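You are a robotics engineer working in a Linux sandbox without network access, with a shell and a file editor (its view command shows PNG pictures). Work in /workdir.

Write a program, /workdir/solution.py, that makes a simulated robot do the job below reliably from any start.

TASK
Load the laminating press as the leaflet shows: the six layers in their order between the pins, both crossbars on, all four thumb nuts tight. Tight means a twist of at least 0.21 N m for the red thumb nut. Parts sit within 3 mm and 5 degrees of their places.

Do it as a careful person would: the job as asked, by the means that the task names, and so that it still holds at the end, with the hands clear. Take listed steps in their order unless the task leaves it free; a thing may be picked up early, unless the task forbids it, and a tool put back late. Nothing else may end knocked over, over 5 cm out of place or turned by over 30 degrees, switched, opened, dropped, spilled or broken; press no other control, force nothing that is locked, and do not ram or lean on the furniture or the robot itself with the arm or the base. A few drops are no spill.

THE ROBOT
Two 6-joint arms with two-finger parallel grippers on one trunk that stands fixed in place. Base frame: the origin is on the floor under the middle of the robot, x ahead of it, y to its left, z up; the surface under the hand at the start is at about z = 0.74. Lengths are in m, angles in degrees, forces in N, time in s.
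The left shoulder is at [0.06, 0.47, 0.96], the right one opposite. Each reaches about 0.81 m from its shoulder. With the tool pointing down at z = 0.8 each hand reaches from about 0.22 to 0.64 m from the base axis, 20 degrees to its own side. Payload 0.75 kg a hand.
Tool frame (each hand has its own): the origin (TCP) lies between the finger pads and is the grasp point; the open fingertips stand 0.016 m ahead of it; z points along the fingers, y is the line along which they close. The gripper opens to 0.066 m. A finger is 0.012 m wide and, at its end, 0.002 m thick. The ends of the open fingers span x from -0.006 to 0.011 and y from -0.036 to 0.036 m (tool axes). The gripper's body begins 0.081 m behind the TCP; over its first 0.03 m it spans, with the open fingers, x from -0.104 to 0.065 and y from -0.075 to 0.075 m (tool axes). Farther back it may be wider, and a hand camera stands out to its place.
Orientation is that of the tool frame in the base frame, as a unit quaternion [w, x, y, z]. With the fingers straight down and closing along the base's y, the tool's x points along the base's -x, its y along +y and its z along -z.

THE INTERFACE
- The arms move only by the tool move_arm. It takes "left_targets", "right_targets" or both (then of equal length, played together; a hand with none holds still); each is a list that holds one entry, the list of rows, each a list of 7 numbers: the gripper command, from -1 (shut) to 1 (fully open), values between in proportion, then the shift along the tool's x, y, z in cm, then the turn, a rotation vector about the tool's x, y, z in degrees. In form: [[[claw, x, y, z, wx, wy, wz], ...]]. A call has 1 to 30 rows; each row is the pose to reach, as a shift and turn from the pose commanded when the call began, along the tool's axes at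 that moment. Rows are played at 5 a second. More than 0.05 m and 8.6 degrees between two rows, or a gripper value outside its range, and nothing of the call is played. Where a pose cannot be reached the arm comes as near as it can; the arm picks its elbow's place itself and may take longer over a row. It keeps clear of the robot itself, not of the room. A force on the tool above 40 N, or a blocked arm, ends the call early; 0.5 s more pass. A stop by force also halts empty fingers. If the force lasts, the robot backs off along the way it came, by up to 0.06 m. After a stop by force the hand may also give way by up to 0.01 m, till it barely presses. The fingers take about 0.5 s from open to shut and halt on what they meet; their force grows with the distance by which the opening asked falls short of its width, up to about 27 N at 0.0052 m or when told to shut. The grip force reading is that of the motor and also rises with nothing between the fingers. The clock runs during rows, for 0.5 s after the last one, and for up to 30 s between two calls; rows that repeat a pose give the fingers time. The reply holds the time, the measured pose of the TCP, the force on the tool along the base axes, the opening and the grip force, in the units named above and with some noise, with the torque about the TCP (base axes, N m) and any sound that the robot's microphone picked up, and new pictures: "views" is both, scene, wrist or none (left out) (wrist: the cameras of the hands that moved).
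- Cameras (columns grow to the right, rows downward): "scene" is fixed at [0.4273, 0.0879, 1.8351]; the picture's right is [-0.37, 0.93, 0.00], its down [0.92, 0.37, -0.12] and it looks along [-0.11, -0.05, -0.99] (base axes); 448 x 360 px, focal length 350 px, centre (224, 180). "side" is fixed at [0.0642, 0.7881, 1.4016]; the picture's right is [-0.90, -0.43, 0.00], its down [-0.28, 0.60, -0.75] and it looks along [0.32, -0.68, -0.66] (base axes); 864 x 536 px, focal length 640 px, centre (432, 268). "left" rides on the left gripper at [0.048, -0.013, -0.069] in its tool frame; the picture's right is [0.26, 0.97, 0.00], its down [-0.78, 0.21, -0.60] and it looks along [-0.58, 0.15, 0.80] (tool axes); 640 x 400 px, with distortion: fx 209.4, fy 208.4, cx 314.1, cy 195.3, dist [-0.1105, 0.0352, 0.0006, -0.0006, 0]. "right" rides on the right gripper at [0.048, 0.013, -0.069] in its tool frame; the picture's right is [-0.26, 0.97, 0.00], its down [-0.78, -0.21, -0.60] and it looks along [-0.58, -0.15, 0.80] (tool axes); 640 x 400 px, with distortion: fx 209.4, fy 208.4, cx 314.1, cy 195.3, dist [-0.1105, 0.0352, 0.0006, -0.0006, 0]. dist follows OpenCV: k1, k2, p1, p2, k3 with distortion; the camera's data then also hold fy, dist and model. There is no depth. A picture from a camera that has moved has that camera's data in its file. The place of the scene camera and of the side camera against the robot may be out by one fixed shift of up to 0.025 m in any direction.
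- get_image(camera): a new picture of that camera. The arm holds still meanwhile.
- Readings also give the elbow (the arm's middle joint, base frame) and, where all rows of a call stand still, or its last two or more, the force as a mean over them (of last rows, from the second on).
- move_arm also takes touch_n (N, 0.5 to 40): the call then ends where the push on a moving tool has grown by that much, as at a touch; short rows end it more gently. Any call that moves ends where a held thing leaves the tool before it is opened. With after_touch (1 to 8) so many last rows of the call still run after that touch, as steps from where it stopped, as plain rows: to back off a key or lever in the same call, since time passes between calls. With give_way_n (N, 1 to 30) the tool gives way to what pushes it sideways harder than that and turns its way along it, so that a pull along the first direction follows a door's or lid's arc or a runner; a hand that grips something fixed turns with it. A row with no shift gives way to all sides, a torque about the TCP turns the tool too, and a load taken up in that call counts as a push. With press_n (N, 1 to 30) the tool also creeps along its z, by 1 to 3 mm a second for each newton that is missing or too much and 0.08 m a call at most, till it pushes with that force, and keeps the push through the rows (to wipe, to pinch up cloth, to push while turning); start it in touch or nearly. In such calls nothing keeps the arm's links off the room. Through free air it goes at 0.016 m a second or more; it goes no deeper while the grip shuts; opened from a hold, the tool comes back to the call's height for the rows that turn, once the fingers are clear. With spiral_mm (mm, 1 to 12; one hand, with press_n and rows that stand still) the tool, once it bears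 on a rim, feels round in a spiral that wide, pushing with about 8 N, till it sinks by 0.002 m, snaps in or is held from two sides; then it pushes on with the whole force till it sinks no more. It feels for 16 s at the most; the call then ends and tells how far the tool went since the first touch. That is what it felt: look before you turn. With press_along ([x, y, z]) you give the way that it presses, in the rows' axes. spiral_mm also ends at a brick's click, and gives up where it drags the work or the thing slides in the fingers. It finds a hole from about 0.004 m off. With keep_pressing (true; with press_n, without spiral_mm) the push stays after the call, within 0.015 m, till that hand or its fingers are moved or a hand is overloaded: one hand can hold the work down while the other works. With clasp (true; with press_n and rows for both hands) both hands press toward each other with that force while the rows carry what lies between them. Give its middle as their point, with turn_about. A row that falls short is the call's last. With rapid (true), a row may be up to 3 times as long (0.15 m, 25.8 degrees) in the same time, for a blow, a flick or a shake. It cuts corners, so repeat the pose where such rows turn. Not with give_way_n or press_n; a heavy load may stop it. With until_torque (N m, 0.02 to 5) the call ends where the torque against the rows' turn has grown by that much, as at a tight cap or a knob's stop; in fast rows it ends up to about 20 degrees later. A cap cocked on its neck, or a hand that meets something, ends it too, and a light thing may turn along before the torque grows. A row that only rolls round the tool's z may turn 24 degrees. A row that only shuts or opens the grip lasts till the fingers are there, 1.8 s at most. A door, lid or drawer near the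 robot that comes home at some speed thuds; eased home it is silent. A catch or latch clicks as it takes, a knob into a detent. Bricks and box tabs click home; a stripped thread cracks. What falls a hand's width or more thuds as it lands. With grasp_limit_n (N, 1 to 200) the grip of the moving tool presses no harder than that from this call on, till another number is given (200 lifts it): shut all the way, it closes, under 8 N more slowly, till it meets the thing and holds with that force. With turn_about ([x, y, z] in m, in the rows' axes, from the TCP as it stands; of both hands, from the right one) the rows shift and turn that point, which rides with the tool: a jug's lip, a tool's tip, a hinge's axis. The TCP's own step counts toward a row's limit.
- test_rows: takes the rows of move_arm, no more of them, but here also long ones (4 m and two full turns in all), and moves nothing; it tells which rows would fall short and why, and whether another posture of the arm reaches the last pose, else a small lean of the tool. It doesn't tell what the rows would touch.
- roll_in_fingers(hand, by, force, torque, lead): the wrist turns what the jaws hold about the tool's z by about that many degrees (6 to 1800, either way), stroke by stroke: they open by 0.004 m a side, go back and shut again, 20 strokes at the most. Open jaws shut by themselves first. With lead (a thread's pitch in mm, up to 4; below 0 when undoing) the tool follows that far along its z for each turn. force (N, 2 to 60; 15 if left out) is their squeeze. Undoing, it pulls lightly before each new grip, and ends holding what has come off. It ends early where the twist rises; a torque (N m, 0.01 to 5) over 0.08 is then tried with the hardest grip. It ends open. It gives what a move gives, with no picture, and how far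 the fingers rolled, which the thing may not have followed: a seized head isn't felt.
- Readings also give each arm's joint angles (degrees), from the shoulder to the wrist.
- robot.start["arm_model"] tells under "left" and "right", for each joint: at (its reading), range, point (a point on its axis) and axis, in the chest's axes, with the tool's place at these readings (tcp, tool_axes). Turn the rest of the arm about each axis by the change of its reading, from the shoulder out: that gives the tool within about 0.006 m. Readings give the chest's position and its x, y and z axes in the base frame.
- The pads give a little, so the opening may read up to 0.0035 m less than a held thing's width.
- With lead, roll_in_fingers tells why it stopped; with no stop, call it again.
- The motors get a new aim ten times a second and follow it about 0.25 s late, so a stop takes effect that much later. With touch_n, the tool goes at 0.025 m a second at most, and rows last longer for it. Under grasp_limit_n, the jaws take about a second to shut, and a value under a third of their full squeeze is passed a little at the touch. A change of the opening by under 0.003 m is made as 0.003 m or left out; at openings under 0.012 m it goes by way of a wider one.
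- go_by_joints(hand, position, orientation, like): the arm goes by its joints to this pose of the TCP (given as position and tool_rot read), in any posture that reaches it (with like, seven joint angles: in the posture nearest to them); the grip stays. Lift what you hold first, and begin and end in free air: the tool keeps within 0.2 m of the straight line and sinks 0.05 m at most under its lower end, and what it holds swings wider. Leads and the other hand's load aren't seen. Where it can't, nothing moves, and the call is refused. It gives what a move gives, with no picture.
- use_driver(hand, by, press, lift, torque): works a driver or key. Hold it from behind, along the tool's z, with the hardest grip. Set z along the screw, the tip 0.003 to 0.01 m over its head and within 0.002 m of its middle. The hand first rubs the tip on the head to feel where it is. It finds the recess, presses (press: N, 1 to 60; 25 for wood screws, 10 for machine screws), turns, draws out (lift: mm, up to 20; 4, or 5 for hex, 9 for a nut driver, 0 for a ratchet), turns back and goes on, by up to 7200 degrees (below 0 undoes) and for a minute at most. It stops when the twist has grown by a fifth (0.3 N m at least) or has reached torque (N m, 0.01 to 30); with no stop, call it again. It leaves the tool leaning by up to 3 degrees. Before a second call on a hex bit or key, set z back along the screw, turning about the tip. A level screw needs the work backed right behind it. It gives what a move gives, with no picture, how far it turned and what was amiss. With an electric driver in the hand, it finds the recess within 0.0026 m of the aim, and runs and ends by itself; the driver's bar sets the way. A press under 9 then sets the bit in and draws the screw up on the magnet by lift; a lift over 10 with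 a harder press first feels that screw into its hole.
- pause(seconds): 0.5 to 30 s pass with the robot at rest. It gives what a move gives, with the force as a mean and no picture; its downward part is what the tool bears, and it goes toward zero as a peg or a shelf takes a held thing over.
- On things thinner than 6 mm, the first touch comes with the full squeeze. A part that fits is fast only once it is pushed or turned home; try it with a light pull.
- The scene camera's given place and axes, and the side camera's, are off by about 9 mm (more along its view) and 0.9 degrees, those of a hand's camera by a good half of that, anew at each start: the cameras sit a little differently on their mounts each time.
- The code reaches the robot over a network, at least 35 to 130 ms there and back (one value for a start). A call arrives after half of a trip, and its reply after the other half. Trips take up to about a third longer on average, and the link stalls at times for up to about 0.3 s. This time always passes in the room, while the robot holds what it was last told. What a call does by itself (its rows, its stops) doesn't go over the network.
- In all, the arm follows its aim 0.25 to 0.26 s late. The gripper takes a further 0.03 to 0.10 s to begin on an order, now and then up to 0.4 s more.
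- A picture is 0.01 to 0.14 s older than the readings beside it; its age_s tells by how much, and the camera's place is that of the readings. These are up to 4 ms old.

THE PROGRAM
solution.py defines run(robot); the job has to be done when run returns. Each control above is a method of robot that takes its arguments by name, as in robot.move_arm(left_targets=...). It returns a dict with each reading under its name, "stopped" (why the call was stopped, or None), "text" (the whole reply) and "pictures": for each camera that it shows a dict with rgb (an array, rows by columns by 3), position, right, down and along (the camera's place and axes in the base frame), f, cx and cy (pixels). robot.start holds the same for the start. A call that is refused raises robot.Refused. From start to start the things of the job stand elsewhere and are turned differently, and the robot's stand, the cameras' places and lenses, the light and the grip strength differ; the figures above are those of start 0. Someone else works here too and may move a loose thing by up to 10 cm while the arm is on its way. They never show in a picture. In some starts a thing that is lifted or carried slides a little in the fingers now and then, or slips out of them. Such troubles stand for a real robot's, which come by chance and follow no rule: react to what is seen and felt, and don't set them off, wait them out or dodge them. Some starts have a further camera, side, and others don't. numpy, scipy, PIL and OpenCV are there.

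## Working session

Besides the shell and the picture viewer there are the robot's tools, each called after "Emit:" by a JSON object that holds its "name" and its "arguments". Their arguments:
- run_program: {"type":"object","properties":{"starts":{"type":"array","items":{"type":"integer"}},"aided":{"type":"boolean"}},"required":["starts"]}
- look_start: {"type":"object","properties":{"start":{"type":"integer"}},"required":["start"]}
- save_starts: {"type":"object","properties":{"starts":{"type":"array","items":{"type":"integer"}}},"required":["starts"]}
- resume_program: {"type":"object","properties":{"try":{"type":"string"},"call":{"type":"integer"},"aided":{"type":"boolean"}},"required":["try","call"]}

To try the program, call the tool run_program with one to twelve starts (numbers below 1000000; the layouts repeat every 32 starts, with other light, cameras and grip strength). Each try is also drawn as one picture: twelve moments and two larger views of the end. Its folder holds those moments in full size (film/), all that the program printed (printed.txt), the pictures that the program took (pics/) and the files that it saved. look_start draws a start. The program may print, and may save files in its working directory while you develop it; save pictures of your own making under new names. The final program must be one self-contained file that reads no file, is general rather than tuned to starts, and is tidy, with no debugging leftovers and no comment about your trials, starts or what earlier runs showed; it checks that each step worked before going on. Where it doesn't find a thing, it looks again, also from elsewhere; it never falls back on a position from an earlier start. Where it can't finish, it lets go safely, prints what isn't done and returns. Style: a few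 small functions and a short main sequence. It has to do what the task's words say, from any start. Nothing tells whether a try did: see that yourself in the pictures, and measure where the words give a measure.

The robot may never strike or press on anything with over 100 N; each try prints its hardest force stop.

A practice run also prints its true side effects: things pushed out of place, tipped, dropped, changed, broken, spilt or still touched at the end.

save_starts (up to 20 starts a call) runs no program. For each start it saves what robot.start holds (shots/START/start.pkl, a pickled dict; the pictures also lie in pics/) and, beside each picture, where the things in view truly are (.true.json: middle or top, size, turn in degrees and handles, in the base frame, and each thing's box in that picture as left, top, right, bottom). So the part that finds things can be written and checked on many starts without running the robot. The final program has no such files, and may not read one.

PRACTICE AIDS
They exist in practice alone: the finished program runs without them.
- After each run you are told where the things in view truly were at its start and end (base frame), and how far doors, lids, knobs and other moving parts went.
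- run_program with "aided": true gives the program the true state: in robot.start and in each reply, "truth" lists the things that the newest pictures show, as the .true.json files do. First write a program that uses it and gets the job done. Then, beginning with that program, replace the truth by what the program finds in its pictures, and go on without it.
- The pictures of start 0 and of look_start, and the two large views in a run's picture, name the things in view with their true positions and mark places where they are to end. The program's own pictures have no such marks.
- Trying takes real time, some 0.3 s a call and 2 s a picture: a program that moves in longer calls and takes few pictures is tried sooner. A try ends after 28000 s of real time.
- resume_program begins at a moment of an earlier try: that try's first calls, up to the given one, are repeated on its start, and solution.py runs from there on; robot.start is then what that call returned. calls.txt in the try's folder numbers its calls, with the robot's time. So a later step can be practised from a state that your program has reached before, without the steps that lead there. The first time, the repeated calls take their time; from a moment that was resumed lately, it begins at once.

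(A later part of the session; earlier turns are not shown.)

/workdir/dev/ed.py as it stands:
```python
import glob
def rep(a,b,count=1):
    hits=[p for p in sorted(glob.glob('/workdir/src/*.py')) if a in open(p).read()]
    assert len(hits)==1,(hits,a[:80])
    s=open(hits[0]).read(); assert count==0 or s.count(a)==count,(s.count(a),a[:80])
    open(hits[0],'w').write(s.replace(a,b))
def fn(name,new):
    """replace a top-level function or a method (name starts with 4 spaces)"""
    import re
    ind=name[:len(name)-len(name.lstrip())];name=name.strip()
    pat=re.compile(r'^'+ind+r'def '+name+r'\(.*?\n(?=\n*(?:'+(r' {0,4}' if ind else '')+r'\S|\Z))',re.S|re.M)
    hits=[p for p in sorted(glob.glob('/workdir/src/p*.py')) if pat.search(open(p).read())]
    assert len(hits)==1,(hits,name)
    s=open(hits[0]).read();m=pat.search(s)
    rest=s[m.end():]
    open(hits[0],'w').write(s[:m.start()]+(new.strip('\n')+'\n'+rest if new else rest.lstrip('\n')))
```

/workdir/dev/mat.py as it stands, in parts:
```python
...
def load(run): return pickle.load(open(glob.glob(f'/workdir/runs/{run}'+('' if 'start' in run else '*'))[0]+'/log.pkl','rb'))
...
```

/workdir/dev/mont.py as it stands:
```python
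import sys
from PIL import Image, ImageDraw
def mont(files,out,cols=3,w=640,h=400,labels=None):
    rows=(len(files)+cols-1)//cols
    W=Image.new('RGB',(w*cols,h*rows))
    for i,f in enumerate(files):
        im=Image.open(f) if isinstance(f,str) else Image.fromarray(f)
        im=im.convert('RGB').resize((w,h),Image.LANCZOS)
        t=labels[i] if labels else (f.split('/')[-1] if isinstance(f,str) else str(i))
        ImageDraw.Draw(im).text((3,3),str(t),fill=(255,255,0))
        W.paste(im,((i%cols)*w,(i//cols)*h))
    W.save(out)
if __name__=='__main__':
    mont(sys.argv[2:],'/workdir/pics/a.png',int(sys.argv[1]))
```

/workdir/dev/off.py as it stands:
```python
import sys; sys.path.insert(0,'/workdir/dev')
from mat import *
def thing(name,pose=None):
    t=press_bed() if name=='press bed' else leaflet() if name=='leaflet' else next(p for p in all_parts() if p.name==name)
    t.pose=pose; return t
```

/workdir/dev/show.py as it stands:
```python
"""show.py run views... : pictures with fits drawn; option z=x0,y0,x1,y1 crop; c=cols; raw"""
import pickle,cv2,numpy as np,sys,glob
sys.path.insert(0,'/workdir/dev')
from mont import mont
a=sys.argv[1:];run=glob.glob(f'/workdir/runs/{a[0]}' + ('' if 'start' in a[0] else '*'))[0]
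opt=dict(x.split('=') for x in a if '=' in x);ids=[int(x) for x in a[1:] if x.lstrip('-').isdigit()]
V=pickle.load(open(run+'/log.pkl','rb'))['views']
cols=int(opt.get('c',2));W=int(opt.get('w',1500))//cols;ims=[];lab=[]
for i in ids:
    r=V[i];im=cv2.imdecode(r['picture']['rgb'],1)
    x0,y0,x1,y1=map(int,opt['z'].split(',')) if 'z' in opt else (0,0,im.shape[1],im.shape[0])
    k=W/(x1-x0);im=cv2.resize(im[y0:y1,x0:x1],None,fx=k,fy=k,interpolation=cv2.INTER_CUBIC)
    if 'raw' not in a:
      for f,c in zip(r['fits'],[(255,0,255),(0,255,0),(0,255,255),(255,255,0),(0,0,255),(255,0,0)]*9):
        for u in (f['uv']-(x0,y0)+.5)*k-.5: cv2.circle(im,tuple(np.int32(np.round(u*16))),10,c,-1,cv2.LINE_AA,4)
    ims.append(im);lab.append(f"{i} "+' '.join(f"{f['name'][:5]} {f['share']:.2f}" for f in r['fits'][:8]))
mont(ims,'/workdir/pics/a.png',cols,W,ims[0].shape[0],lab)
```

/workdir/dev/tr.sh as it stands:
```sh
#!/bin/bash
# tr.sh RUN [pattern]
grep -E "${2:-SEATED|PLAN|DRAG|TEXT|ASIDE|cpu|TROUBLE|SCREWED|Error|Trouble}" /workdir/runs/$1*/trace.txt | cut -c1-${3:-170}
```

Emit:
{"name": "run_program", "arguments": {"starts": [2,3], "aided": true}}

```text
start 2: the program ran to its end; ended at 658 s after 269 calls; force stops 5, the hardest at 71 N; side effects: pr rest right is still touched; picture: runs/021_start2/film.png
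truly, at the start (base frame, m): press bed middle [0.429, -0.03, 0.8], turned -82.0 degrees; cork pad middle [0.477, 0.235, 0.756], turned -90.0 degrees; green backing strip middle [0.327, -0.365, 0.755], turned -81.0 degrees; plywood core middle [0.315, 0.314, 0.763], turned -64.0 degrees; white laminate strip middle [0.317, 0.234, 0.755], turned -90.0 degrees; cork pad middle [0.49, -0.339, 0.756], turned -81.0 degrees; black caul middle [0.37, -0.327, 0.764], turned 74.0 degrees; beech crossbar middle [0.603, 0.034, 0.749], turned -105.0 degrees; beech crossbar middle [0.612, -0.121, 0.749], turned -108.0 degrees; red thumb nut middle [0.691, 0.283, 0.749], turned 111.0 degrees; red thumb nut middle [0.56, 0.288, 0.749], turned -54.0 degrees; red thumb nut middle [0.619, -0.243, 0.749], turned -119.0 degrees; red thumb nut middle [0.679, -0.249, 0.749], turned -100.0 degrees; batten rest middle [0.397, 0.234, 0.747], turned -90.0 degrees; batten rest middle [0.411, -0.352, 0.747], turned -81.0 degrees
truly, at the end (base frame, m): press bed middle [0.36, -0.015, 0.8], turned -64.0 degrees; cork pad middle [0.361, -0.015, 0.772], turned -64.0 degrees; green backing strip middle [0.29, -0.403, 0.745], turned -147.0 degrees; plywood core middle [0.315, 0.314, 0.763], turned -64.0 degrees; white laminate strip middle [0.317, 0.234, 0.755], turned -90.0 degrees; cork pad middle [0.601, -0.42, 0.742], turned -120.0 degrees; black caul middle [0.372, -0.524, 0.749], turned 1.0 degrees; beech crossbar middle [0.603, 0.034, 0.749], turned -105.0 degrees; beech crossbar middle [0.612, -0.121, 0.749], turned -108.0 degrees; red thumb nut middle [0.691, 0.283, 0.749], turned 111.0 degrees; red thumb nut middle [0.56, 0.288, 0.749], turned -54.0 degrees; red thumb nut middle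 [0.619, -0.243, 0.749], turned -119.0 degrees; red thumb nut middle [0.679, -0.249, 0.749], turned -100.0 degrees; batten rest middle [0.412, -0.352, 0.747], turned -81.0 degrees
TROUBLE 94 the right arm was stopped on its way
TROUBLE 196 the right arm was stopped on its way
TROUBLE 209 the right arm was stopped on its way
TROUBLE 224 the right arm was stopped on its way
TROUBLE 239 the right arm was stopped on its way
TROUBLE 254 the right arm was stopped on its way
TROUBLE 269 the right arm was stopped on its way
<run_path>.Trouble: the right arm was stopped on its way

start 3: the program ran to its end; ended at 2411 s after 1244 calls; force stops 0; side effects: none; picture: runs/021_start3/film.png
truly, at the start (base frame, m): press bed middle [0.465, 0.014, 0.8], turned -91.0 degrees; cork pad middle [0.469, 0.316, 0.756], turned -84.0 degrees; green backing strip middle [0.324, -0.252, 0.755], turned -90.0 degrees; plywood core middle [0.293, 0.368, 0.763], turned 113.0 degrees; white laminate strip middle [0.31, 0.299, 0.755], turned -84.0 degrees; cork pad middle [0.489, -0.254, 0.756], turned -90.0 degrees; black caul middle [0.371, -0.277, 0.764], turned -93.0 degrees; beech crossbar middle [0.621, 0.105, 0.749], turned -93.0 degrees; beech crossbar middle [0.593, -0.082, 0.749], turned -77.0 degrees; red thumb nut middle [0.64, 0.287, 0.749], turned -104.0 degrees; red thumb nut middle [0.577, 0.23, 0.749], turned -69.0 degrees; red thumb nut middle [0.574, -0.211, 0.749], turned 112.0 degrees; red thumb nut middle [0.6, -0.366, 0.749], turned 37.0 degrees; batten rest middle [0.409, -0.253, 0.747], turned -90.0 degrees; batten rest middle [0.39, 0.308, 0.747], turned -84.0 degrees; leaflet middle [0.771, -0.115, 0.873], turned -95.0 degrees
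truly, at the end (base frame, m): press bed middle [0.314, 0.023, 0.8], turned -94.0 degrees; cork pad middle [0.314, 0.023, 0.772], turned -94.0 degrees; green backing strip middle [0.314, 0.023, 0.776], turned -94.0 degrees; plywood core middle [0.315, 0.024, 0.784], turned 86.0 degrees; white laminate strip middle [0.314, 0.024, 0.793], turned -94.0 degrees; cork pad middle [0.314, 0.023, 0.796], turned -94.0 degrees; black caul middle [0.314, 0.023, 0.808], turned -94.0 degrees; beech crossbar middle [0.318, 0.079, 0.825], turned -4.0 degrees; beech crossbar middle [0.311, -0.031, 0.825], turned 177.0 degrees; red thumb nut middle [0.368, 0.075, 0.843], turned -163.0 degrees; red thumb nut middle [0.268, 0.082, 0.844], turned 98.0 degrees; red thumb nut middle [0.36, -0.035, 0.843], turned -56.0 degrees; red thumb nut middle [0.261, -0.028, 0.844], turned -123.0 degrees
TROUBLE 492 the thumb nut is not where it was
DONE
```

```bash
cd /workdir && grep -v -E 'calib|scene|  bed' runs/021_start2/trace.txt | sed -n 1,75p | cut -c1-270
```

```text
20 v6: bias [-0.39 -0.17 -0.20 3.61 2.30 -0.46] [0.0323 -0.0126 -0.0005] [-0. -0.0001 -0. -0.0693 0.0241 0.0205]
36 v12: bias [-1.16 -0.11 -0.25 2.30 -1.26 -2.32] [0.0107 -0.0197 -0.0016] [-0.0003 -0.0001 -0. -0.0336 0.17 0.12]
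49 v13:   pulled [-8.96 -4.06 5.86] 0.0071
50 v13:   pulled [-0.36 -1.80 5.46] 0.0071
51 v13:   pulled [7.35 3.69 1.77] 0.0071
57 v14: DRAGGED left [-0.072 0. 0.] <0.4486 -0.0509 0.7705 y97.0 t0.0> <0.3798 -0.0358 0.7704 y115.8 t0.2> 1.127
63 v16:   measure black caul <0.4010 -0.3510 0.7720 y75.0 t0.0> 0.01967 <0.3993 -0.3504 0.7722 y75.9 t0.0> 0.3432 <0.3975 -0.3501 0.7723 y75.1 t1.4> 0.4678 [([0.37, -0.327, 0.764], 74.0, 2)]
63 v16:   measure cork pad <0.5090 -0.3610 0.7590 y99.0 t0.0> 0.7963 <0.5082 -0.3601 0.7590 y98.6 t0.2> 0.986 <0.5081 -0.3598 0.7589 y98.5 t0.6> 0.9918 [([0.49, -0.339, 0.756], -81.0, 0)]
63 v16: PLAN cork pad right 0.4562 0.5492 99 None None
65 v17:   measure black caul <0.3800 -0.3280 0.7720 y87.0 t0.0> 1.643e-16 <0.3800 -0.3280 0.7720 y87.0 t0.0> 0 <0.3800 -0.3280 0.7720 y87.0 t0.0> 0 [([0.37, -0.327, 0.764], 74.0, 2)]
65 v17:   measure cork pad <0.5092 -0.3611 0.7590 y99.0 t0.0> 0.7908 <0.5080 -0.3602 0.7591 y98.7 t0.1> 0.9824 <0.5079 -0.3601 0.7591 y98.7 t0.4> 0.9824 [([0.49, -0.339, 0.756], -81.0, 0)]
65 v17: ASIDE cork pad <0.6160 -0.4420 0.7450 y60.0 t0.0> 0.1586
68 v18:   near [0.44 -0.16 -0.22 -0.0044 -0.20 0.0154] 0.975 [([0.49, -0.339, 0.756], -81.0, 0)]
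70 v18:   at [-0.33 -0.13 0.61 -0.22 0.0919 -0.0721]
75 v19:   watch [-0.18 -0.28 0.50 0.087 -0.0154 0.0428] 1 0.0493
77 v20:   watch [-0.0183 0.011 -0.14 0.18 -0.11 -0.037] 1 0.0493
84 v21:   measure cork pad <0.6170 -0.4410 0.7450 y60.0 t0.0> 0.9506 <0.6164 -0.4421 0.7447 y60.1 t0.0> 0.9974 <0.6164 -0.4420 0.7448 y60.1 t0.3> 0.9973 [([0.599, -0.42, 0.742], -119.0, 0)]
84 v21: PLAN cork pad right 0.5477 0.5492 0.1051 <0.0030 0.0000 0.0090 y180.0 t0.0> None
87 v22:   near [0.68 -0.0083 0.96 0.0532 -0.17 -0.11] 1 [([0.599, -0.42, 0.742], -119.0, 0)]
89 v22:   at [0.46 0.50 -2.17 -0.16 0.17 0.19]
94 v22:   TEXT move_arm heard: thud | stopped in row 10 (right hand): the held thing left the tool; the commanded pose is now the measured one
94 v22: TROUBLE the right arm was stopped on its way
101 v24:   measure cork pad <0.5000 0.2140 0.7590 y90.0 t0.0> 0.7769 <0.5002 0.2134 0.7593 y89.9 t0.2> 0.9769 <0.5002 0.2130 0.7590 y90.0 t1.5> 0.9825 [([0.477, 0.235, 0.756], -90.0, 0)]
101 v24: PLAN cork pad left 0.4754 0.571 99 None None
103 v25:   measure cork pad <0.5012 0.2124 0.7593 y90.0 t0.0> 0.7638 <0.5005 0.2133 0.7593 y90.0 t0.1> 0.9794 <0.5005 0.2130 0.7590 y90.0 t1.8> 0.9767 [([0.477, 0.235, 0.756], -90.0, 0)]
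103 v25: ASIDE cork pad <0.5000 0.3680 0.7450 y0.0 t0.0> 0.1165
106 v26:   near [0.30 0.0739 0.14 -0.10 0.13 -0.0333] 0.9833 [([0.477, 0.235, 0.756], -90.0, 0)]
111 v26:   at [-1.17 -0.59 -1.81 0.0934 -0.39 -0.074]
116 v27:   watch [0.61 0.58 0.25 0.10 0.0209 -0.0831] 0.9909 0.0493
118 v28:   watch [-0.46 -0.0209 -0.11 -0.0911 -0.0853 0.0323] 1 0.0493
125 v29:   measure white laminate strip <0.3200 0.1910 0.7560 y39.0 t0.0> 1.495e-16 <0.3200 0.1910 0.7560 y39.0 t0.0> 0 <0.3200 0.1910 0.7560 y39.0 t0.0> 0 [([0.317, 0.234, 0.755], -90.0, 0)]
125 v29:   measure cork pad <0.5010 0.3610 0.7450 y0.0 t0.0> 0.9609 <0.4999 0.3611 0.7452 y0.2 t0.4> 1 <0.4995 0.3611 0.7452 y0.4 t1.3> 1 [([0.475, 0.383, 0.742], 1.0, 0)]
125 v29: PLAN cork pad left 0.4188 0.571 0.02811 <0.0030 0.0000 0.0088 y180.0 t0.0> None
128 v30:   near [0.74 1.47 0.74 -0.0162 -0.0384 0.0692] 1 [([0.475, 0.383, 0.742], 1.0, 0)]
130 v30:   at [0.70 -4.04 -2.96 0.95 -0.0442 -0.0881]
135 v31:   watch [0.62 1.29 0.0323 0.20 0.14 -0.0262] 1 0.0493
137 v32:   watch [-0.59 -0.0058 0.074 0.56 -0.086 -0.0094] 0.9834 0.0493
139 v33:   watch [0.18 0.0049 0.0479 0.44 0.0405 -0.0146] 0.9931 0.0493
148 v33:   entered [-0.77 -0.37 -2.71 -0.16 -0.32 -0.054]
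149 v33:   wiggled [0.32 0.50 1.04 -0.052 -0.0995 0.20]
150 v34:   watch [-0.54 -0.0212 0.11 0.30 0.54 -0.0187] 0.9964 0.0493
150 v34:   depth 8.166
151 v34:   low [-2.34 0.43 -11.07 -0.13 -0.77 0.042]
156 v35: SEATED cork pad [0.18 0.45 -0.48 0.0222 -0.0075 0.0656] 0.9629 0.9411 [([0.361, -0.015, 0.772], -64.0, 0)]
161 v36:   measure black caul <0.3890 -0.3510 0.7720 y72.0 t0.0> 0.4454 <0.3881 -0.3477 0.7718 y73.7 t0.0> 0.9854 <0.3881 -0.3476 0.7722 y73.7 t1.0> 0.9839 [([0.37, -0.327, 0.764], 74.0, 2)]
161 v36:   measure green backing strip <0.3440 -0.3850 0.7560 y99.0 t0.0> 0.6178 <0.3446 -0.3850 0.7560 y98.6 t0.3> 0.9967 <0.3446 -0.3844 0.7559 y98.4 t1.3> 1 [([0.327, -0.365, 0.755], -81.0, 0)]
161 v36: PLAN green backing strip right 0.2932 0.5491 0 None black caul
163 v37:   measure green backing strip <0.3456 -0.3860 0.7560 y99.0 t0.0> 0.6302 <0.3448 -0.3850 0.7548 y98.6 t0.6> 0.7997 <0.3447 -0.3848 0.7544 y98.7 t1.2> 0.7991 [([0.327, -0.365, 0.755], -81.0, 0)]
163 v37:   measure black caul <0.3891 -0.3467 0.7718 y72.0 t0.0> 0.591 <0.3879 -0.3473 0.7733 y73.5 t0.4> 0.9455 <0.3881 -0.3472 0.7733 y73.5 t1.7> 0.9561 [([0.37, -0.327, 0.764], 74.0, 2)]
163 v37: ASIDE black caul <0.3880 -0.5440 0.7580 y0.0 t0.0> 0.09248
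166 v38:   near [1.24 -0.49 -0.25 0.76 0.44 0.0403] 0.9889 [([0.37, -0.327, 0.764], 74.0, 2)]
169 v38:   at [-0.74 -0.90 0.51 0.14 0.0491 -0.023]
174 v39:   watch [-0.32 -0.14 -0.0015 0.74 -0.051 0.40] 0.9875 0.0493
176 v40:   watch [0.23 0.0028 0.0924 -0.0041 0.14 -0.0269] 0.993 0.0493
183 v41:   measure black caul <0.3850 -0.5450 0.7580 y0.0 t0.0> 0.62 <0.3877 -0.5452 0.7572 y-0.1 t0.1> 0.9902 <0.3877 -0.5460 0.7555 y-0.0 t1.3> 0.9905 [([0.372, -0.524, 0.749], 1.0, 0)]
183 v41:   measure green backing strip <0.3458 -0.3860 0.7548 y99.0 t0.0> 0.9384 <0.3449 -0.3850 0.7554 y98.5 t0.4> 0.999 <0.3448 -0.3848 0.7558 y98.4 t1.6> 0.999 [([0.327, -0.365, 0.755], -81.0, 0)]
183 v41: PLAN green backing strip right 0.2935 0.5491 99 None None
185 v42:   measure black caul <0.3867 -0.5462 0.7572 y0.0 t0.0> 0.6542 <0.3878 -0.5454 0.7567 y-0.1 t0.1> 1 <0.3878 -0.5463 0.7549 y0.1 t1.5> 0.9952 [([0.372, -0.524, 0.749], 1.0, 0)]
185 v42:   measure green backing strip <0.3459 -0.3860 0.7554 y99.0 t0.0> 0.9428 <0.3449 -0.3852 0.7551 y98.5 t0.3> 0.9972 <0.3449 -0.3850 0.7553 y98.4 t1.4> 0.9944 [([0.327, -0.365, 0.755], -81.0, 0)]
185 v42: ASIDE green backing strip <0.3780 -0.6220 0.7420 y0.0 t0.0> 0.148
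188 v43:   near [0.25 -0.53 0.93 -0.11 -0.23 0.0401] 0.9936 [([0.327, -0.365, 0.755], -81.0, 0)]
190 v43:   at [-0.50 -0.50 -0.21 -0.0746 0.12 -0.0813]
195 v44:   watch [-0.23 -0.90 -0.17 -0.0291 -0.0791 0.0085] 0.9875 0.0493
196 v44:   TEXT move_arm heard: thud | stopped in row 9 (right hand): the held thing left the tool; the commanded pose is now the measured one
196 v44: TROUBLE the right arm was stopped on its way
202 v46:   measure green backing strip <0.3080 -0.4200 0.7560 y33.0 t0.0> 0.8906 <0.3084 -0.4218 0.7453 y32.2 t0.5> 0.981 <0.3078 -0.4221 0.7454 y32.4 t2.0> 0.9788 [([0.289, -0.403, 0.745], -147.0, 4)]
202 v46: PLAN green backing strip right 0.2471 0.5492 99 None None
204 v47:   measure green backing strip <0.3094 -0.4208 0.7453 y33.0 t0.0> 0.9215 <0.3083 -0.4215 0.7451 y32.3 t0.5> 0.9846 <0.3076 -0.4220 0.7450 y32.5 t1.9> 0.9881 [([0.289, -0.403, 0.745], -147.0, 4)]
204 v47: ASIDE green backing strip <0.3780 -0.6280 0.7420 y0.0 t0.0> 0.02852
207 v48:   near [-0.89 -0.11 1.13 -1.26 -2.76 0.50] 1 [([0.289, -0.403, 0.745], -147.0, 4)]
209 v48:   TEXT move_arm stops so far: 1, the hardest at 53 N | stopped in row 6 (right hand): the force on the tool passed its limit at 53 N (the readings are from after the stop); the commanded pose is now the measured one
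209 v48: TROUBLE the right arm was stopped on its way
210 v48:   TEXT move_arm stops so far: 1, the hardest at 53 N
211 v48:   TEXT move_arm stops so far: 1, the hardest at 53 N
212 v48:   TEXT move_arm stops so far: 1, the hardest at 53 N
```

```bash
cd /workdir && dev/tr.sh 021_start3 'PLAN|DRAG|TEXT|ASIDE|cpu|TROUBLE|SCREWED|depth' 150; grep -B4 TROUBLE runs/021_start3/trace.txt | cut -c1-270
```

```text
57 v14: DRAGGED left [-0.084 0. 0.] <0.4339 0.0305 0.7705 y89.9 t0.0> <0.3612 0.0474 0.7707 y112.3 t0.1> 1.141
63 v16: PLAN cork pad left 0.4501 0.5588 99 None None
65 v17: ASIDE cork pad <0.5340 0.3900 0.7450 y90.0 t0.0> 0.1275
84 v21: PLAN cork pad left 0.5312 0.5588 0.1598 <-0.0030 0.0000 0.0090 y-0.0 t0.0> None
102 v26:   depth 8.778
129 v29: DRAGGED right [-0.0811 0.0217 0.] <0.3609 0.0476 0.7699 y112.3 t0.2> <0.3009 0.0535 0.7703 y89.4 t0.3> 1.141
150 v32: DRAGGED left [-0.0085 -0.0085 0.] <0.2994 0.0546 0.7705 y89.3 t0.0> <0.2867 0.0393 0.7697 y88.7 t0.1> 1.122
156 v34: PLAN green backing strip right 0.3392 0.5555 99 None None
160 v36: ASIDE black caul <0.3440 -0.4300 0.7580 y0.0 t0.0> 0.1098
179 v40: PLAN green backing strip right 0.339 0.5555 99 None None
181 v41: ASIDE green backing strip <0.3380 -0.5060 0.7420 y0.0 t0.0> 0.09807
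202 v45: PLAN green backing strip right 0.3031 0.5555 0.01811 <0.0030 0.0000 0.0120 y180.0 t0.0> None
219 v50:   depth 4.04
230 v52: PLAN plywood core left 0.2673 0.5233 0.08925 <-0.0030 0.0000 0.0060 y-0.0 t0.0> None
251 v57:   depth 10.84
259 v59: PLAN white laminate strip left 0.3153 0.5236 99 None None
261 v60: ASIDE white laminate strip <0.4040 0.4640 0.7420 y0.0 t0.0> 0.1016
281 v64: PLAN white laminate strip left 0.3932 0.5236 0.003409 <0.0030 0.0000 0.0120 y180.0 t0.0> None
303 v69:   depth 10.49
315 v71: PLAN cork pad right 0.4762 0.5551 99 None None
317 v72: ASIDE cork pad <0.5720 -0.4260 0.7450 y0.0 t0.0> 0.1239
336 v76: PLAN cork pad right 0.5351 0.5551 0.007352 <0.0030 0.0000 0.0090 y180.0 t0.0> None
354 v81:   depth 11.42
363 v83: PLAN black caul right 0.3067 0.5551 0.009401 <0.0030 0.0000 0.0060 y180.0 t0.0> None
383 v88:   depth 11.79
391 v90: PLAN crossbar right 0.6555 0.5058 5.146 <-0.0004 0.0045 0.0056 y-176.6 t19.9> None
411 v95:   depth 11.31
423 v97: PLAN crossbar left 0.682 0.4782 6.741 <0.0172 0.0037 0.0029 y173.0 t28.6> None
443 v102:   depth 9.739
456 v104: PLAN thumb nut right 0.5465 0.4842 0.006811 <0.0029 0.0008 0.0060 y-165.0 t0.0> None
475 v109:   depth 0.4071
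481 v111:   depth 9.598
489 v113: PLAN thumb nut right 0.5731 0.5309 0.004914 <0.0026 0.0015 0.0060 y-150.0 t0.0> None
492 v114: TROUBLE the thumb nut is not where it was
502 v116: PLAN thumb nut left 0.5832 0.4491 0.1632 <-0.0008 -0.0029 0.0060 y75.0 t0.0> None
521 v121:   depth 9.845
533 v123: PLAN thumb nut right 0.6217 0.531 1.011 <-0.0003 -0.0002 0.0063 y-150.0 t12.0> None
551 v128:   depth 11.35
563 v130: PLAN thumb nut left 0.6217 0.5092 1.002 <-0.0004 0.0001 0.0063 y165.0 t12.0> None
581 v135:   depth -0.3997
587 v137:   depth 10.39
705 v147: SCREWED 2100 0.09 0.08174
803 v156: SCREWED 2100 0.03 0.08197
920 v165: SCREWED 2100 0.05 0.08189
1041 v174: SCREWED 2100 0.05 0.08059
1076 v177: SCREWED 190 0.45 0.08116
1100 v180: SCREWED 120 0.5 0.08156
1134 v183: SCREWED 200 0.46 0.08097
1157 v186: SCREWED 110 0.54 0.08161
1179 v189: SCREWED 20 0.5 0.08109
1200 v192: SCREWED 50 0.54 0.08152
1223 v195: SCREWED 20 0.49 0.08107
1239 v198: SCREWED 20 0.5 0.08029
1244 v198: cpu 65.01
487 v112: SEATED thumb nut [0.0515 0.0366 -0.0723 0.017 -0.0176 -0.0019] 0.9375 0.9339 [([0.266, -0.029, 0.851], -84.0, 0)]
489 v113:   measure thumb nut <0.5465 -0.1929 0.7544 y0.0 t0.0> 0.8419 <0.5469 -0.1923 0.7538 y-0.0 t0.1> 0.9645 <0.5468 -0.1924 0.7539 y-0.0 t1.9> 0.9828 [([0.574, -0.211, 0.749], 112.0, 0)]
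489 v113: PLAN thumb nut right 0.5731 0.5309 0.004914 <0.0026 0.0015 0.0060 y-150.0 t0.0> None
492 v114:   near [0. 0. 0. -0. -0. -0.] 0 [([0.628, -0.21, 0.749], 113.0, 0)]
492 v114: TROUBLE the thumb nut is not where it was
```

```bash
cd /workdir
cat > dev/t.py <<'EOF'
from off import *
L=load('021_start2')['log']
for i in list(range(89,95))+list(range(147,153))+list(range(190,197))+[207,208]:
    n,k,r=L[i]; side='left' if 140<i<160 else 'right'
    rows=k.get(side+'_targets',[[]])[0]
    print(i+1,n,r['time_s'],len(rows),np.round(rows[-1],1) if rows else '',r[side+'_position'],r[side+'_joint angles'],r[side+'_opening'],r[side+'_gripper_force'],r[side+'_wrist_force'])
EOF
python3 dev/t.py; python3 dev/show.py 021_start2 34 41 46 48 c=2; ls -la --time-style=full-iso runs/021_start3/ runs/020_start3 | cut -c30-
```

```text
90 move_arm 252.1 1 [-1.  0.  0.  0. -0.  0.  0.] [0.6017, -0.4167, 0.756] [6.4, 54.5, 0.0, 61.2, -2.2, 65.7, -52.6] 0.0496 10.2 [5.6, 0.7, 11.4]
91 move_arm 252.9 1 [-1.  0.  0.  0. -0.  0.  0.] [0.6017, -0.4167, 0.756] [6.4, 54.5, 0.0, 61.2, -2.2, 65.7, -52.6] 0.0493 9.6 [5.3, 0.3, 12.1]
92 move_arm 253.6 1 [-1.  0.  0.  0. -0.  0.  0.] [0.6017, -0.4167, 0.756] [6.4, 54.5, 0.0, 61.2, -2.2, 65.7, -52.6] 0.0493 10.0 [5.7, 1.1, 11.6]
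93 move_arm 255.8 8 [-1.  -0.3 -0.9 -4.9  2.4 -1.5  0.3] [0.6013, -0.4164, 0.7752] [6.4, 52.5, 0.0, 61.2, -2.2, 67.8, -52.7] 0.0493 9.5 [-2.1, 0.5, -4.9]
94 move_arm 259.0 11 [ -1.    0.5  -0.1 -12.5   0.1   0.1   0.8] [0.6021, -0.4168, 0.9022] [6.4, 43.8, 0.0, 52.5, -2.2, 84.9, -52.5] 0.0255 0.0 [11.6, 0.7, 2.5]
95 move_arm 265.6 30 [ -1.   55.4  27.5 -10.   -2.8   2.5 142. ] [0.0853, -0.7493, 1.0177] [-84.1, -13.1, 0.0, 112.4, -1.0, 82.4, -1.5] 0.0 14.4 [1.2, -8.8, 1.5]
148 move_arm 376.7 13 [-1.   0.4 -0.2  2.6  0.5  1.2  0.5] [0.3597, -0.0282, 0.8194] [60.2, 55.0, 0.0, 47.5, -3.7, 75.1, -3.6] 0.0493 9.6 [0.4, -2.0, 2.9]
149 move_arm 382.7 27 [-1. -0.  0.  0. -0.  0. -0.] [0.3601, -0.0269, 0.8156] [60.1, 55.2, 0.0, 47.9, -3.6, 74.8, -4.0] 0.0493 9.8 [-10.0, 16.3, 0.1]


4096 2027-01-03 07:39:07.189223177 +0000 .
4096 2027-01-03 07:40:39.661227598 +0000 ..
5595 1970-01-01 00:00:00.000000000 +0000 calls.txt
4096 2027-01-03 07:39:07.169223176 +0000 film
8434 1970-01-01 00:00:00.000000000 +0000 film.png
2945 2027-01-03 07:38:53.445222520 +0000 log.pkl
4096 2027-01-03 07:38:52.732967164 +0000 pics
 575 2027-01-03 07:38:53.361222516 +0000 printed.txt
3591 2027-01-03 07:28:31.467474048 +0000 solution.py
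2194 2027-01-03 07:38:53.363822754 +0000 trace.txt



 4096 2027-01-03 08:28:33.093364966 +0000 .
 4096 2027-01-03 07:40:39.661227598 +0000 ..
27335 1970-01-01 00:00:00.000000000 +0000 calls.txt
 4096 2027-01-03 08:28:33.021364963 +0000 film
56064 1970-01-01 00:00:00.000000000 +0000 film.png
69413 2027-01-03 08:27:59.657363368 +0000 log.pkl
20480 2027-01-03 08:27:51.755164402 +0000 pics
   51 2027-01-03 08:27:59.393839214 +0000 printed.txt
64137 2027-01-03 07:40:38.074349775 +0000 solution.py
35855 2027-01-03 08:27:59.396921639 +0000 trace.txtTraceback (most recent call last):
  File "/workdir/dev/t.py", line 6, in <module>
    print(i+1,n,r['time_s'],len(rows),np.round(rows[-1],1) if rows else '',r[side+'_position'],r[side+'_joint angles'],r[side+'_opening'],r[side+'_gripper_force'],r[side+'_wrist_force'])
                ~^^^^^^^^^^
KeyError: 'time_s'
```

View /workdir/pics/a.png

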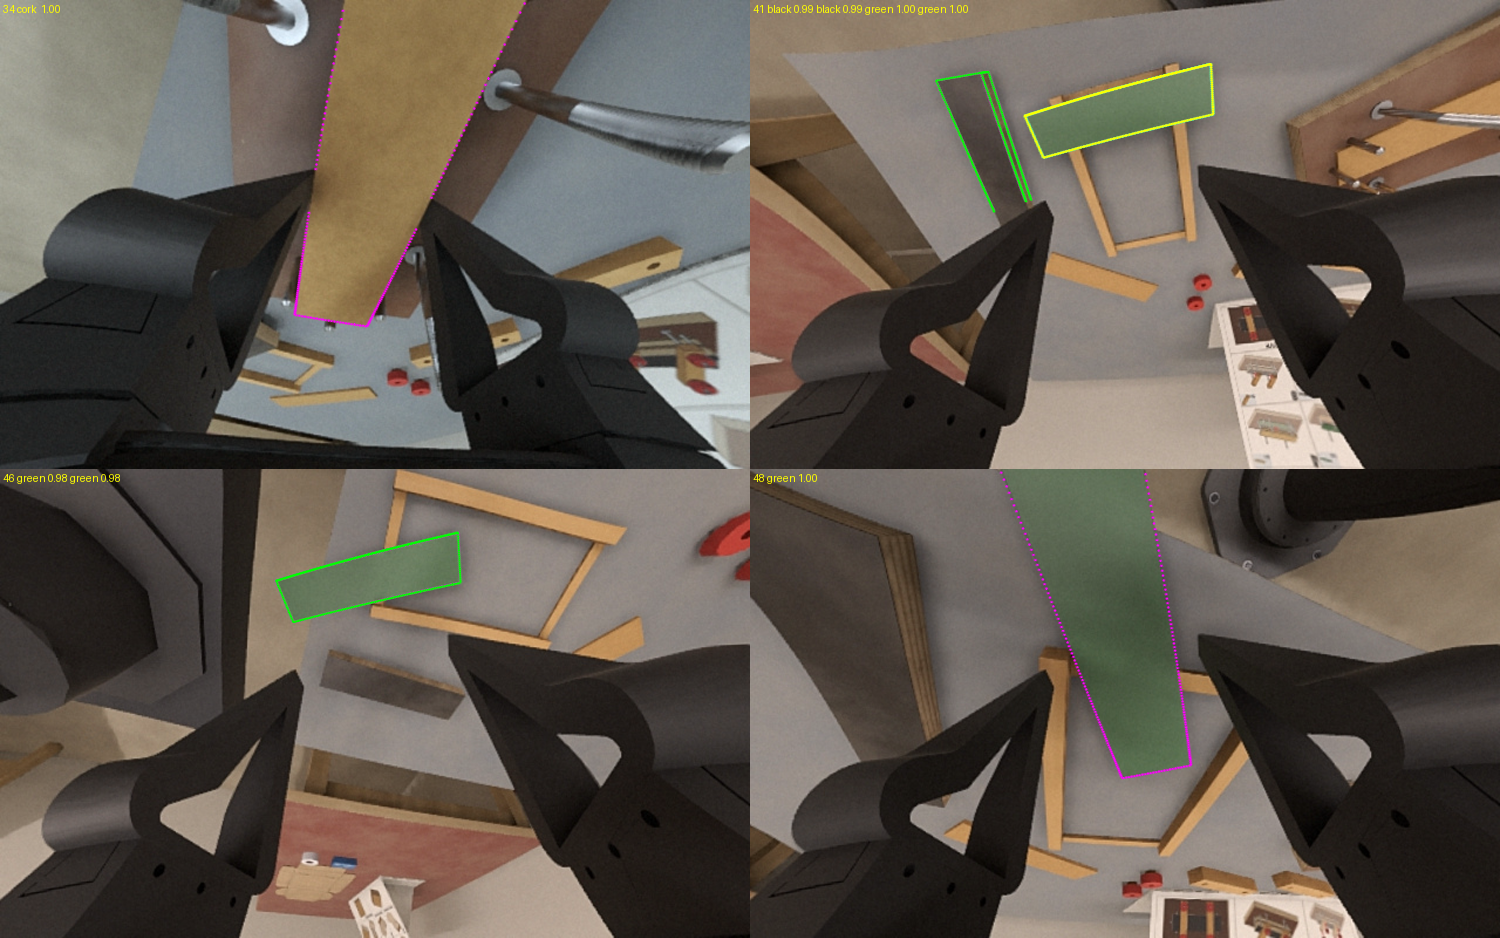

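```bash
cd /workdir && for d in runs/0{05,06,08,1,2}*; do s=$(stat -c %Y $d/solution.py); e=$(stat -c %Y $d/printed.txt); echo $d $((e-s))s calls $(wc -l < $d/calls.txt) $(tail -1 $d/calls.txt | cut -d' ' -f2) pics $(ls $d/pics 2>/dev/null| grep -c png); done; cat > dev/t.py <<'EOF'
from off import *
import collections
L=load('021_start3')['log']
t=0;acc=collections.Counter();cnt=collections.Counter();rowsn=0
for i,(n,k,r) in enumerate(L):
    if 'time_s' not in r: continue
    rows=(k.get('left_targets') or k.get('right_targets') or [[]])[0]
    kind=n if n!='move_arm' else 'grip' if 'grasp_limit_n' in k else 'roll' if np.abs(np.array(rows)[:,1:6]).max()<1e-3 else 'wiggle' if len(rows)==27 and np.abs(rows[-1][1:]).max()<1e-6 else 'settle' if len(rows)==6 else 'move'
    key=('load' if i<595 else 'tight',kind);acc[key]+=r['time_s']-t;cnt[key]+=1;t=r['time_s'];rowsn+=len(rows)
for k in sorted(acc): print(k,cnt[k],round(acc[k]))
print(rowsn)
L=load('021_start2')['log']
for i in [150,151,152]+list(range(190,197))+[207,208]:
    n,k,r=L[i]; side='left' if 140<i<160 else 'right'
    if n=='get_image':continue
    rows=k.get(side+'_targets',[[]])[0]
    print(i+1,n,r['time_s'],len(rows),np.round(rows[-1],1) if rows else '',r[side+'_position'],r[side+'_joint angles'],r[side+'_opening'],r[side+'_gripper_force'],r[side+'_wrist_force'])
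print(np.round(L[208][1]['right_targets'][0],1)[:,3])
EOF
python3 dev/t.py; ls -la --time-style=full-iso runs/021_start3/pics | grep png | awk '{print $7, $9}' | cut -c1-8,19- | sed -n '1~12p' | tr '\n' ' '
```

```text
runs/005_start0 129s calls 62 170.6 pics 60
runs/005_start3 67s calls 62 149.0 pics 60
runs/005_start9 0s calls 62 168.5 pics 60
runs/006_start0 0s calls 121 213.8 pics 31
runs/008_start0 1s calls 377 612.0 pics 71
runs/010_start0 0s calls 105 358.1 pics 4
runs/010_start9 0s calls 104 347.2 pics 4
runs/011_start9 0s calls 136 330.1 pics 4
runs/012_start0 13s calls 7 19.2 pics 5
runs/013_start0 353s calls 186 439.1 pics 53
runs/014_start0 0s calls 553 1225.4 pics 141
runs/015_start0 0s calls 603 1566.4 pics 14
runs/016_start0 0s calls 734 1590.1 pics 40
runs/017_start0 1s calls 763 1666.3 pics 32
runs/018_start0 0s calls 912 1889.5 pics 25
runs/019_start0 0s calls 1101 2164.1 pics 53
runs/020_start2 248s calls 103 272.4 pics 42
runs/020_start3 622s calls 267 685.3 pics 71
runs/021_start2 610s calls 269 658.0 pics 69
runs/021_start3 2841s calls 1244 2411.1 pics 203
('load', 'go_by_joints') 15 12
('load', 'grip') 81 88
('load', 'move') 306 1125
('load', 'settle') 40 74
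('load', 'wiggle') 14 83
('tight', 'go_by_joints') 7 5
('tight', 'grip') 120 116
('tight', 'move') 94 279
('tight', 'roll') 349 595
('tight', 'settle') 19 34
8460
151 move_arm 386.3 15 [-1.   0.1 -0.3  2.9  0.1 -0.6  0. ] [0.3609, -0.0295, 0.7958] [60.1, 56.3, 0.0, 49.6, -3.6, 70.7, -3.8] 0.0493 9.5 [0.9, -2.5, 8.2]
152 move_arm 387.5 1 [ 0.8  0.   0.   0.  -0.  -0.  -0. ] [0.3612, -0.0298, 0.792] [60.1, 56.6, 0.0, 49.8, -3.6, 70.1, -3.8] 0.0585 0.1 [2.3, -4.4, 3.0]
153 move_arm 389.7 8 [ 0.8 -1.3  0.5 -5.4 -0.5 -3.7 -0.2] [0.3618, -0.0305, 0.8161] [60.1, 54.4, 0.0, 49.3, -3.7, 72.2, -3.8] 0.0585 0.1 [1.7, 0.3, -5.4]
191 move_arm 471.6 1 [-1.  0.  0.  0.  0. -0.  0.] [0.3283, -0.3627, 0.7659] [22.6, 17.8, 0.0, 133.1, -2.4, 30.7, -74.8] 0.0493 10.6 [-0.4, 0.6, 1.8]
192 move_arm 472.3 1 [-1.  0.  0.  0.  0. -0.  0.] [0.3283, -0.3627, 0.7659] [22.6, 17.8, 0.0, 133.1, -2.4, 30.7, -74.8] 0.0493 9.2 [-1.2, 0.6, 2.0]
193 move_arm 474.5 8 [-1.  -0.1 -0.9 -2.9  1.6 -0.2 -0. ] [0.3296, -0.363, 0.7846] [22.6, 14.5, 0.0, 132.4, -2.5, 35.0, -74.9] 0.0493 9.9 [-1.3, -1.4, -7.9]
194 move_arm 477.1 10 [ -1.    0.5   0.2 -11.7   0.1   0.5   0.9] [0.3302, -0.3651, 0.9007] [22.6, -3.0, 0.0, 125.8, -2.4, 59.1, -74.8] 0.0493 9.1 [-1.1, 0.1, -7.0]
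196 move_arm 480.2 23 [-1.  24.2  0.2  1.5 -2.6  1.9 98.7] [0.3636, -0.4488, 0.9015] [5.3, -0.3, 0.0, 122.5, -2.4, 60.0, -54.1] 0.0255 0.1 [-1.8, -1.1, -1.0]
197 move_arm 486.8 30 [ -1.   40.4  10.4 -10.7  -2.3   0.7 145.3] [0.0829, -0.7448, 1.0192] [-84.2, -13.9, 0.0, 112.8, -1.4, 83.0, 0.0] 0.0 13.8 [0.9, -0.9, -4.8]
208 move_arm 510.8 1 [ 0.9 -0.   0.   0.  -0.   0.  -0. ] [0.2938, -0.4015, 0.7803] [17.2, 9.6, 0.0, 142.8, -2.3, 28.7, -13.9] 0.066 0.1 [2.0, 0.8, 4.8]
209 move_arm 512.5 10 [ 0.9  0.   0.2  2.4  1.  -2.9 -0.8] [0.2954, -0.4008, 0.7694] [17.4, 11.2, 0.0, 144.7, -3.4, 22.3, -11.9] 0.0656 0.1 [-3.5, 0.5, 5.7]
[0.2 0.6 1.2 1.8 2.2 2.4 2.4 2.4 2.4 2.4]
00:00:00 000_left.png 00:00:00 038_right.png 00:00:00 1000_left.png 00:00:00 1139_right.png 00:00:00 122_left.png 00:00:00 129_left.png 00:00:00 197_right.png 00:00:00 254_right.png 00:00:00 305_left.png 00:00:00 364_right.png 00:00:00 420_right.png 00:00:00 472_left.png 00:00:00 526_right.png 00:00:00 573_left.png 00:00:00 629_left.png 00:00:00 717_right.png 00:00:00 870_left.png 
```

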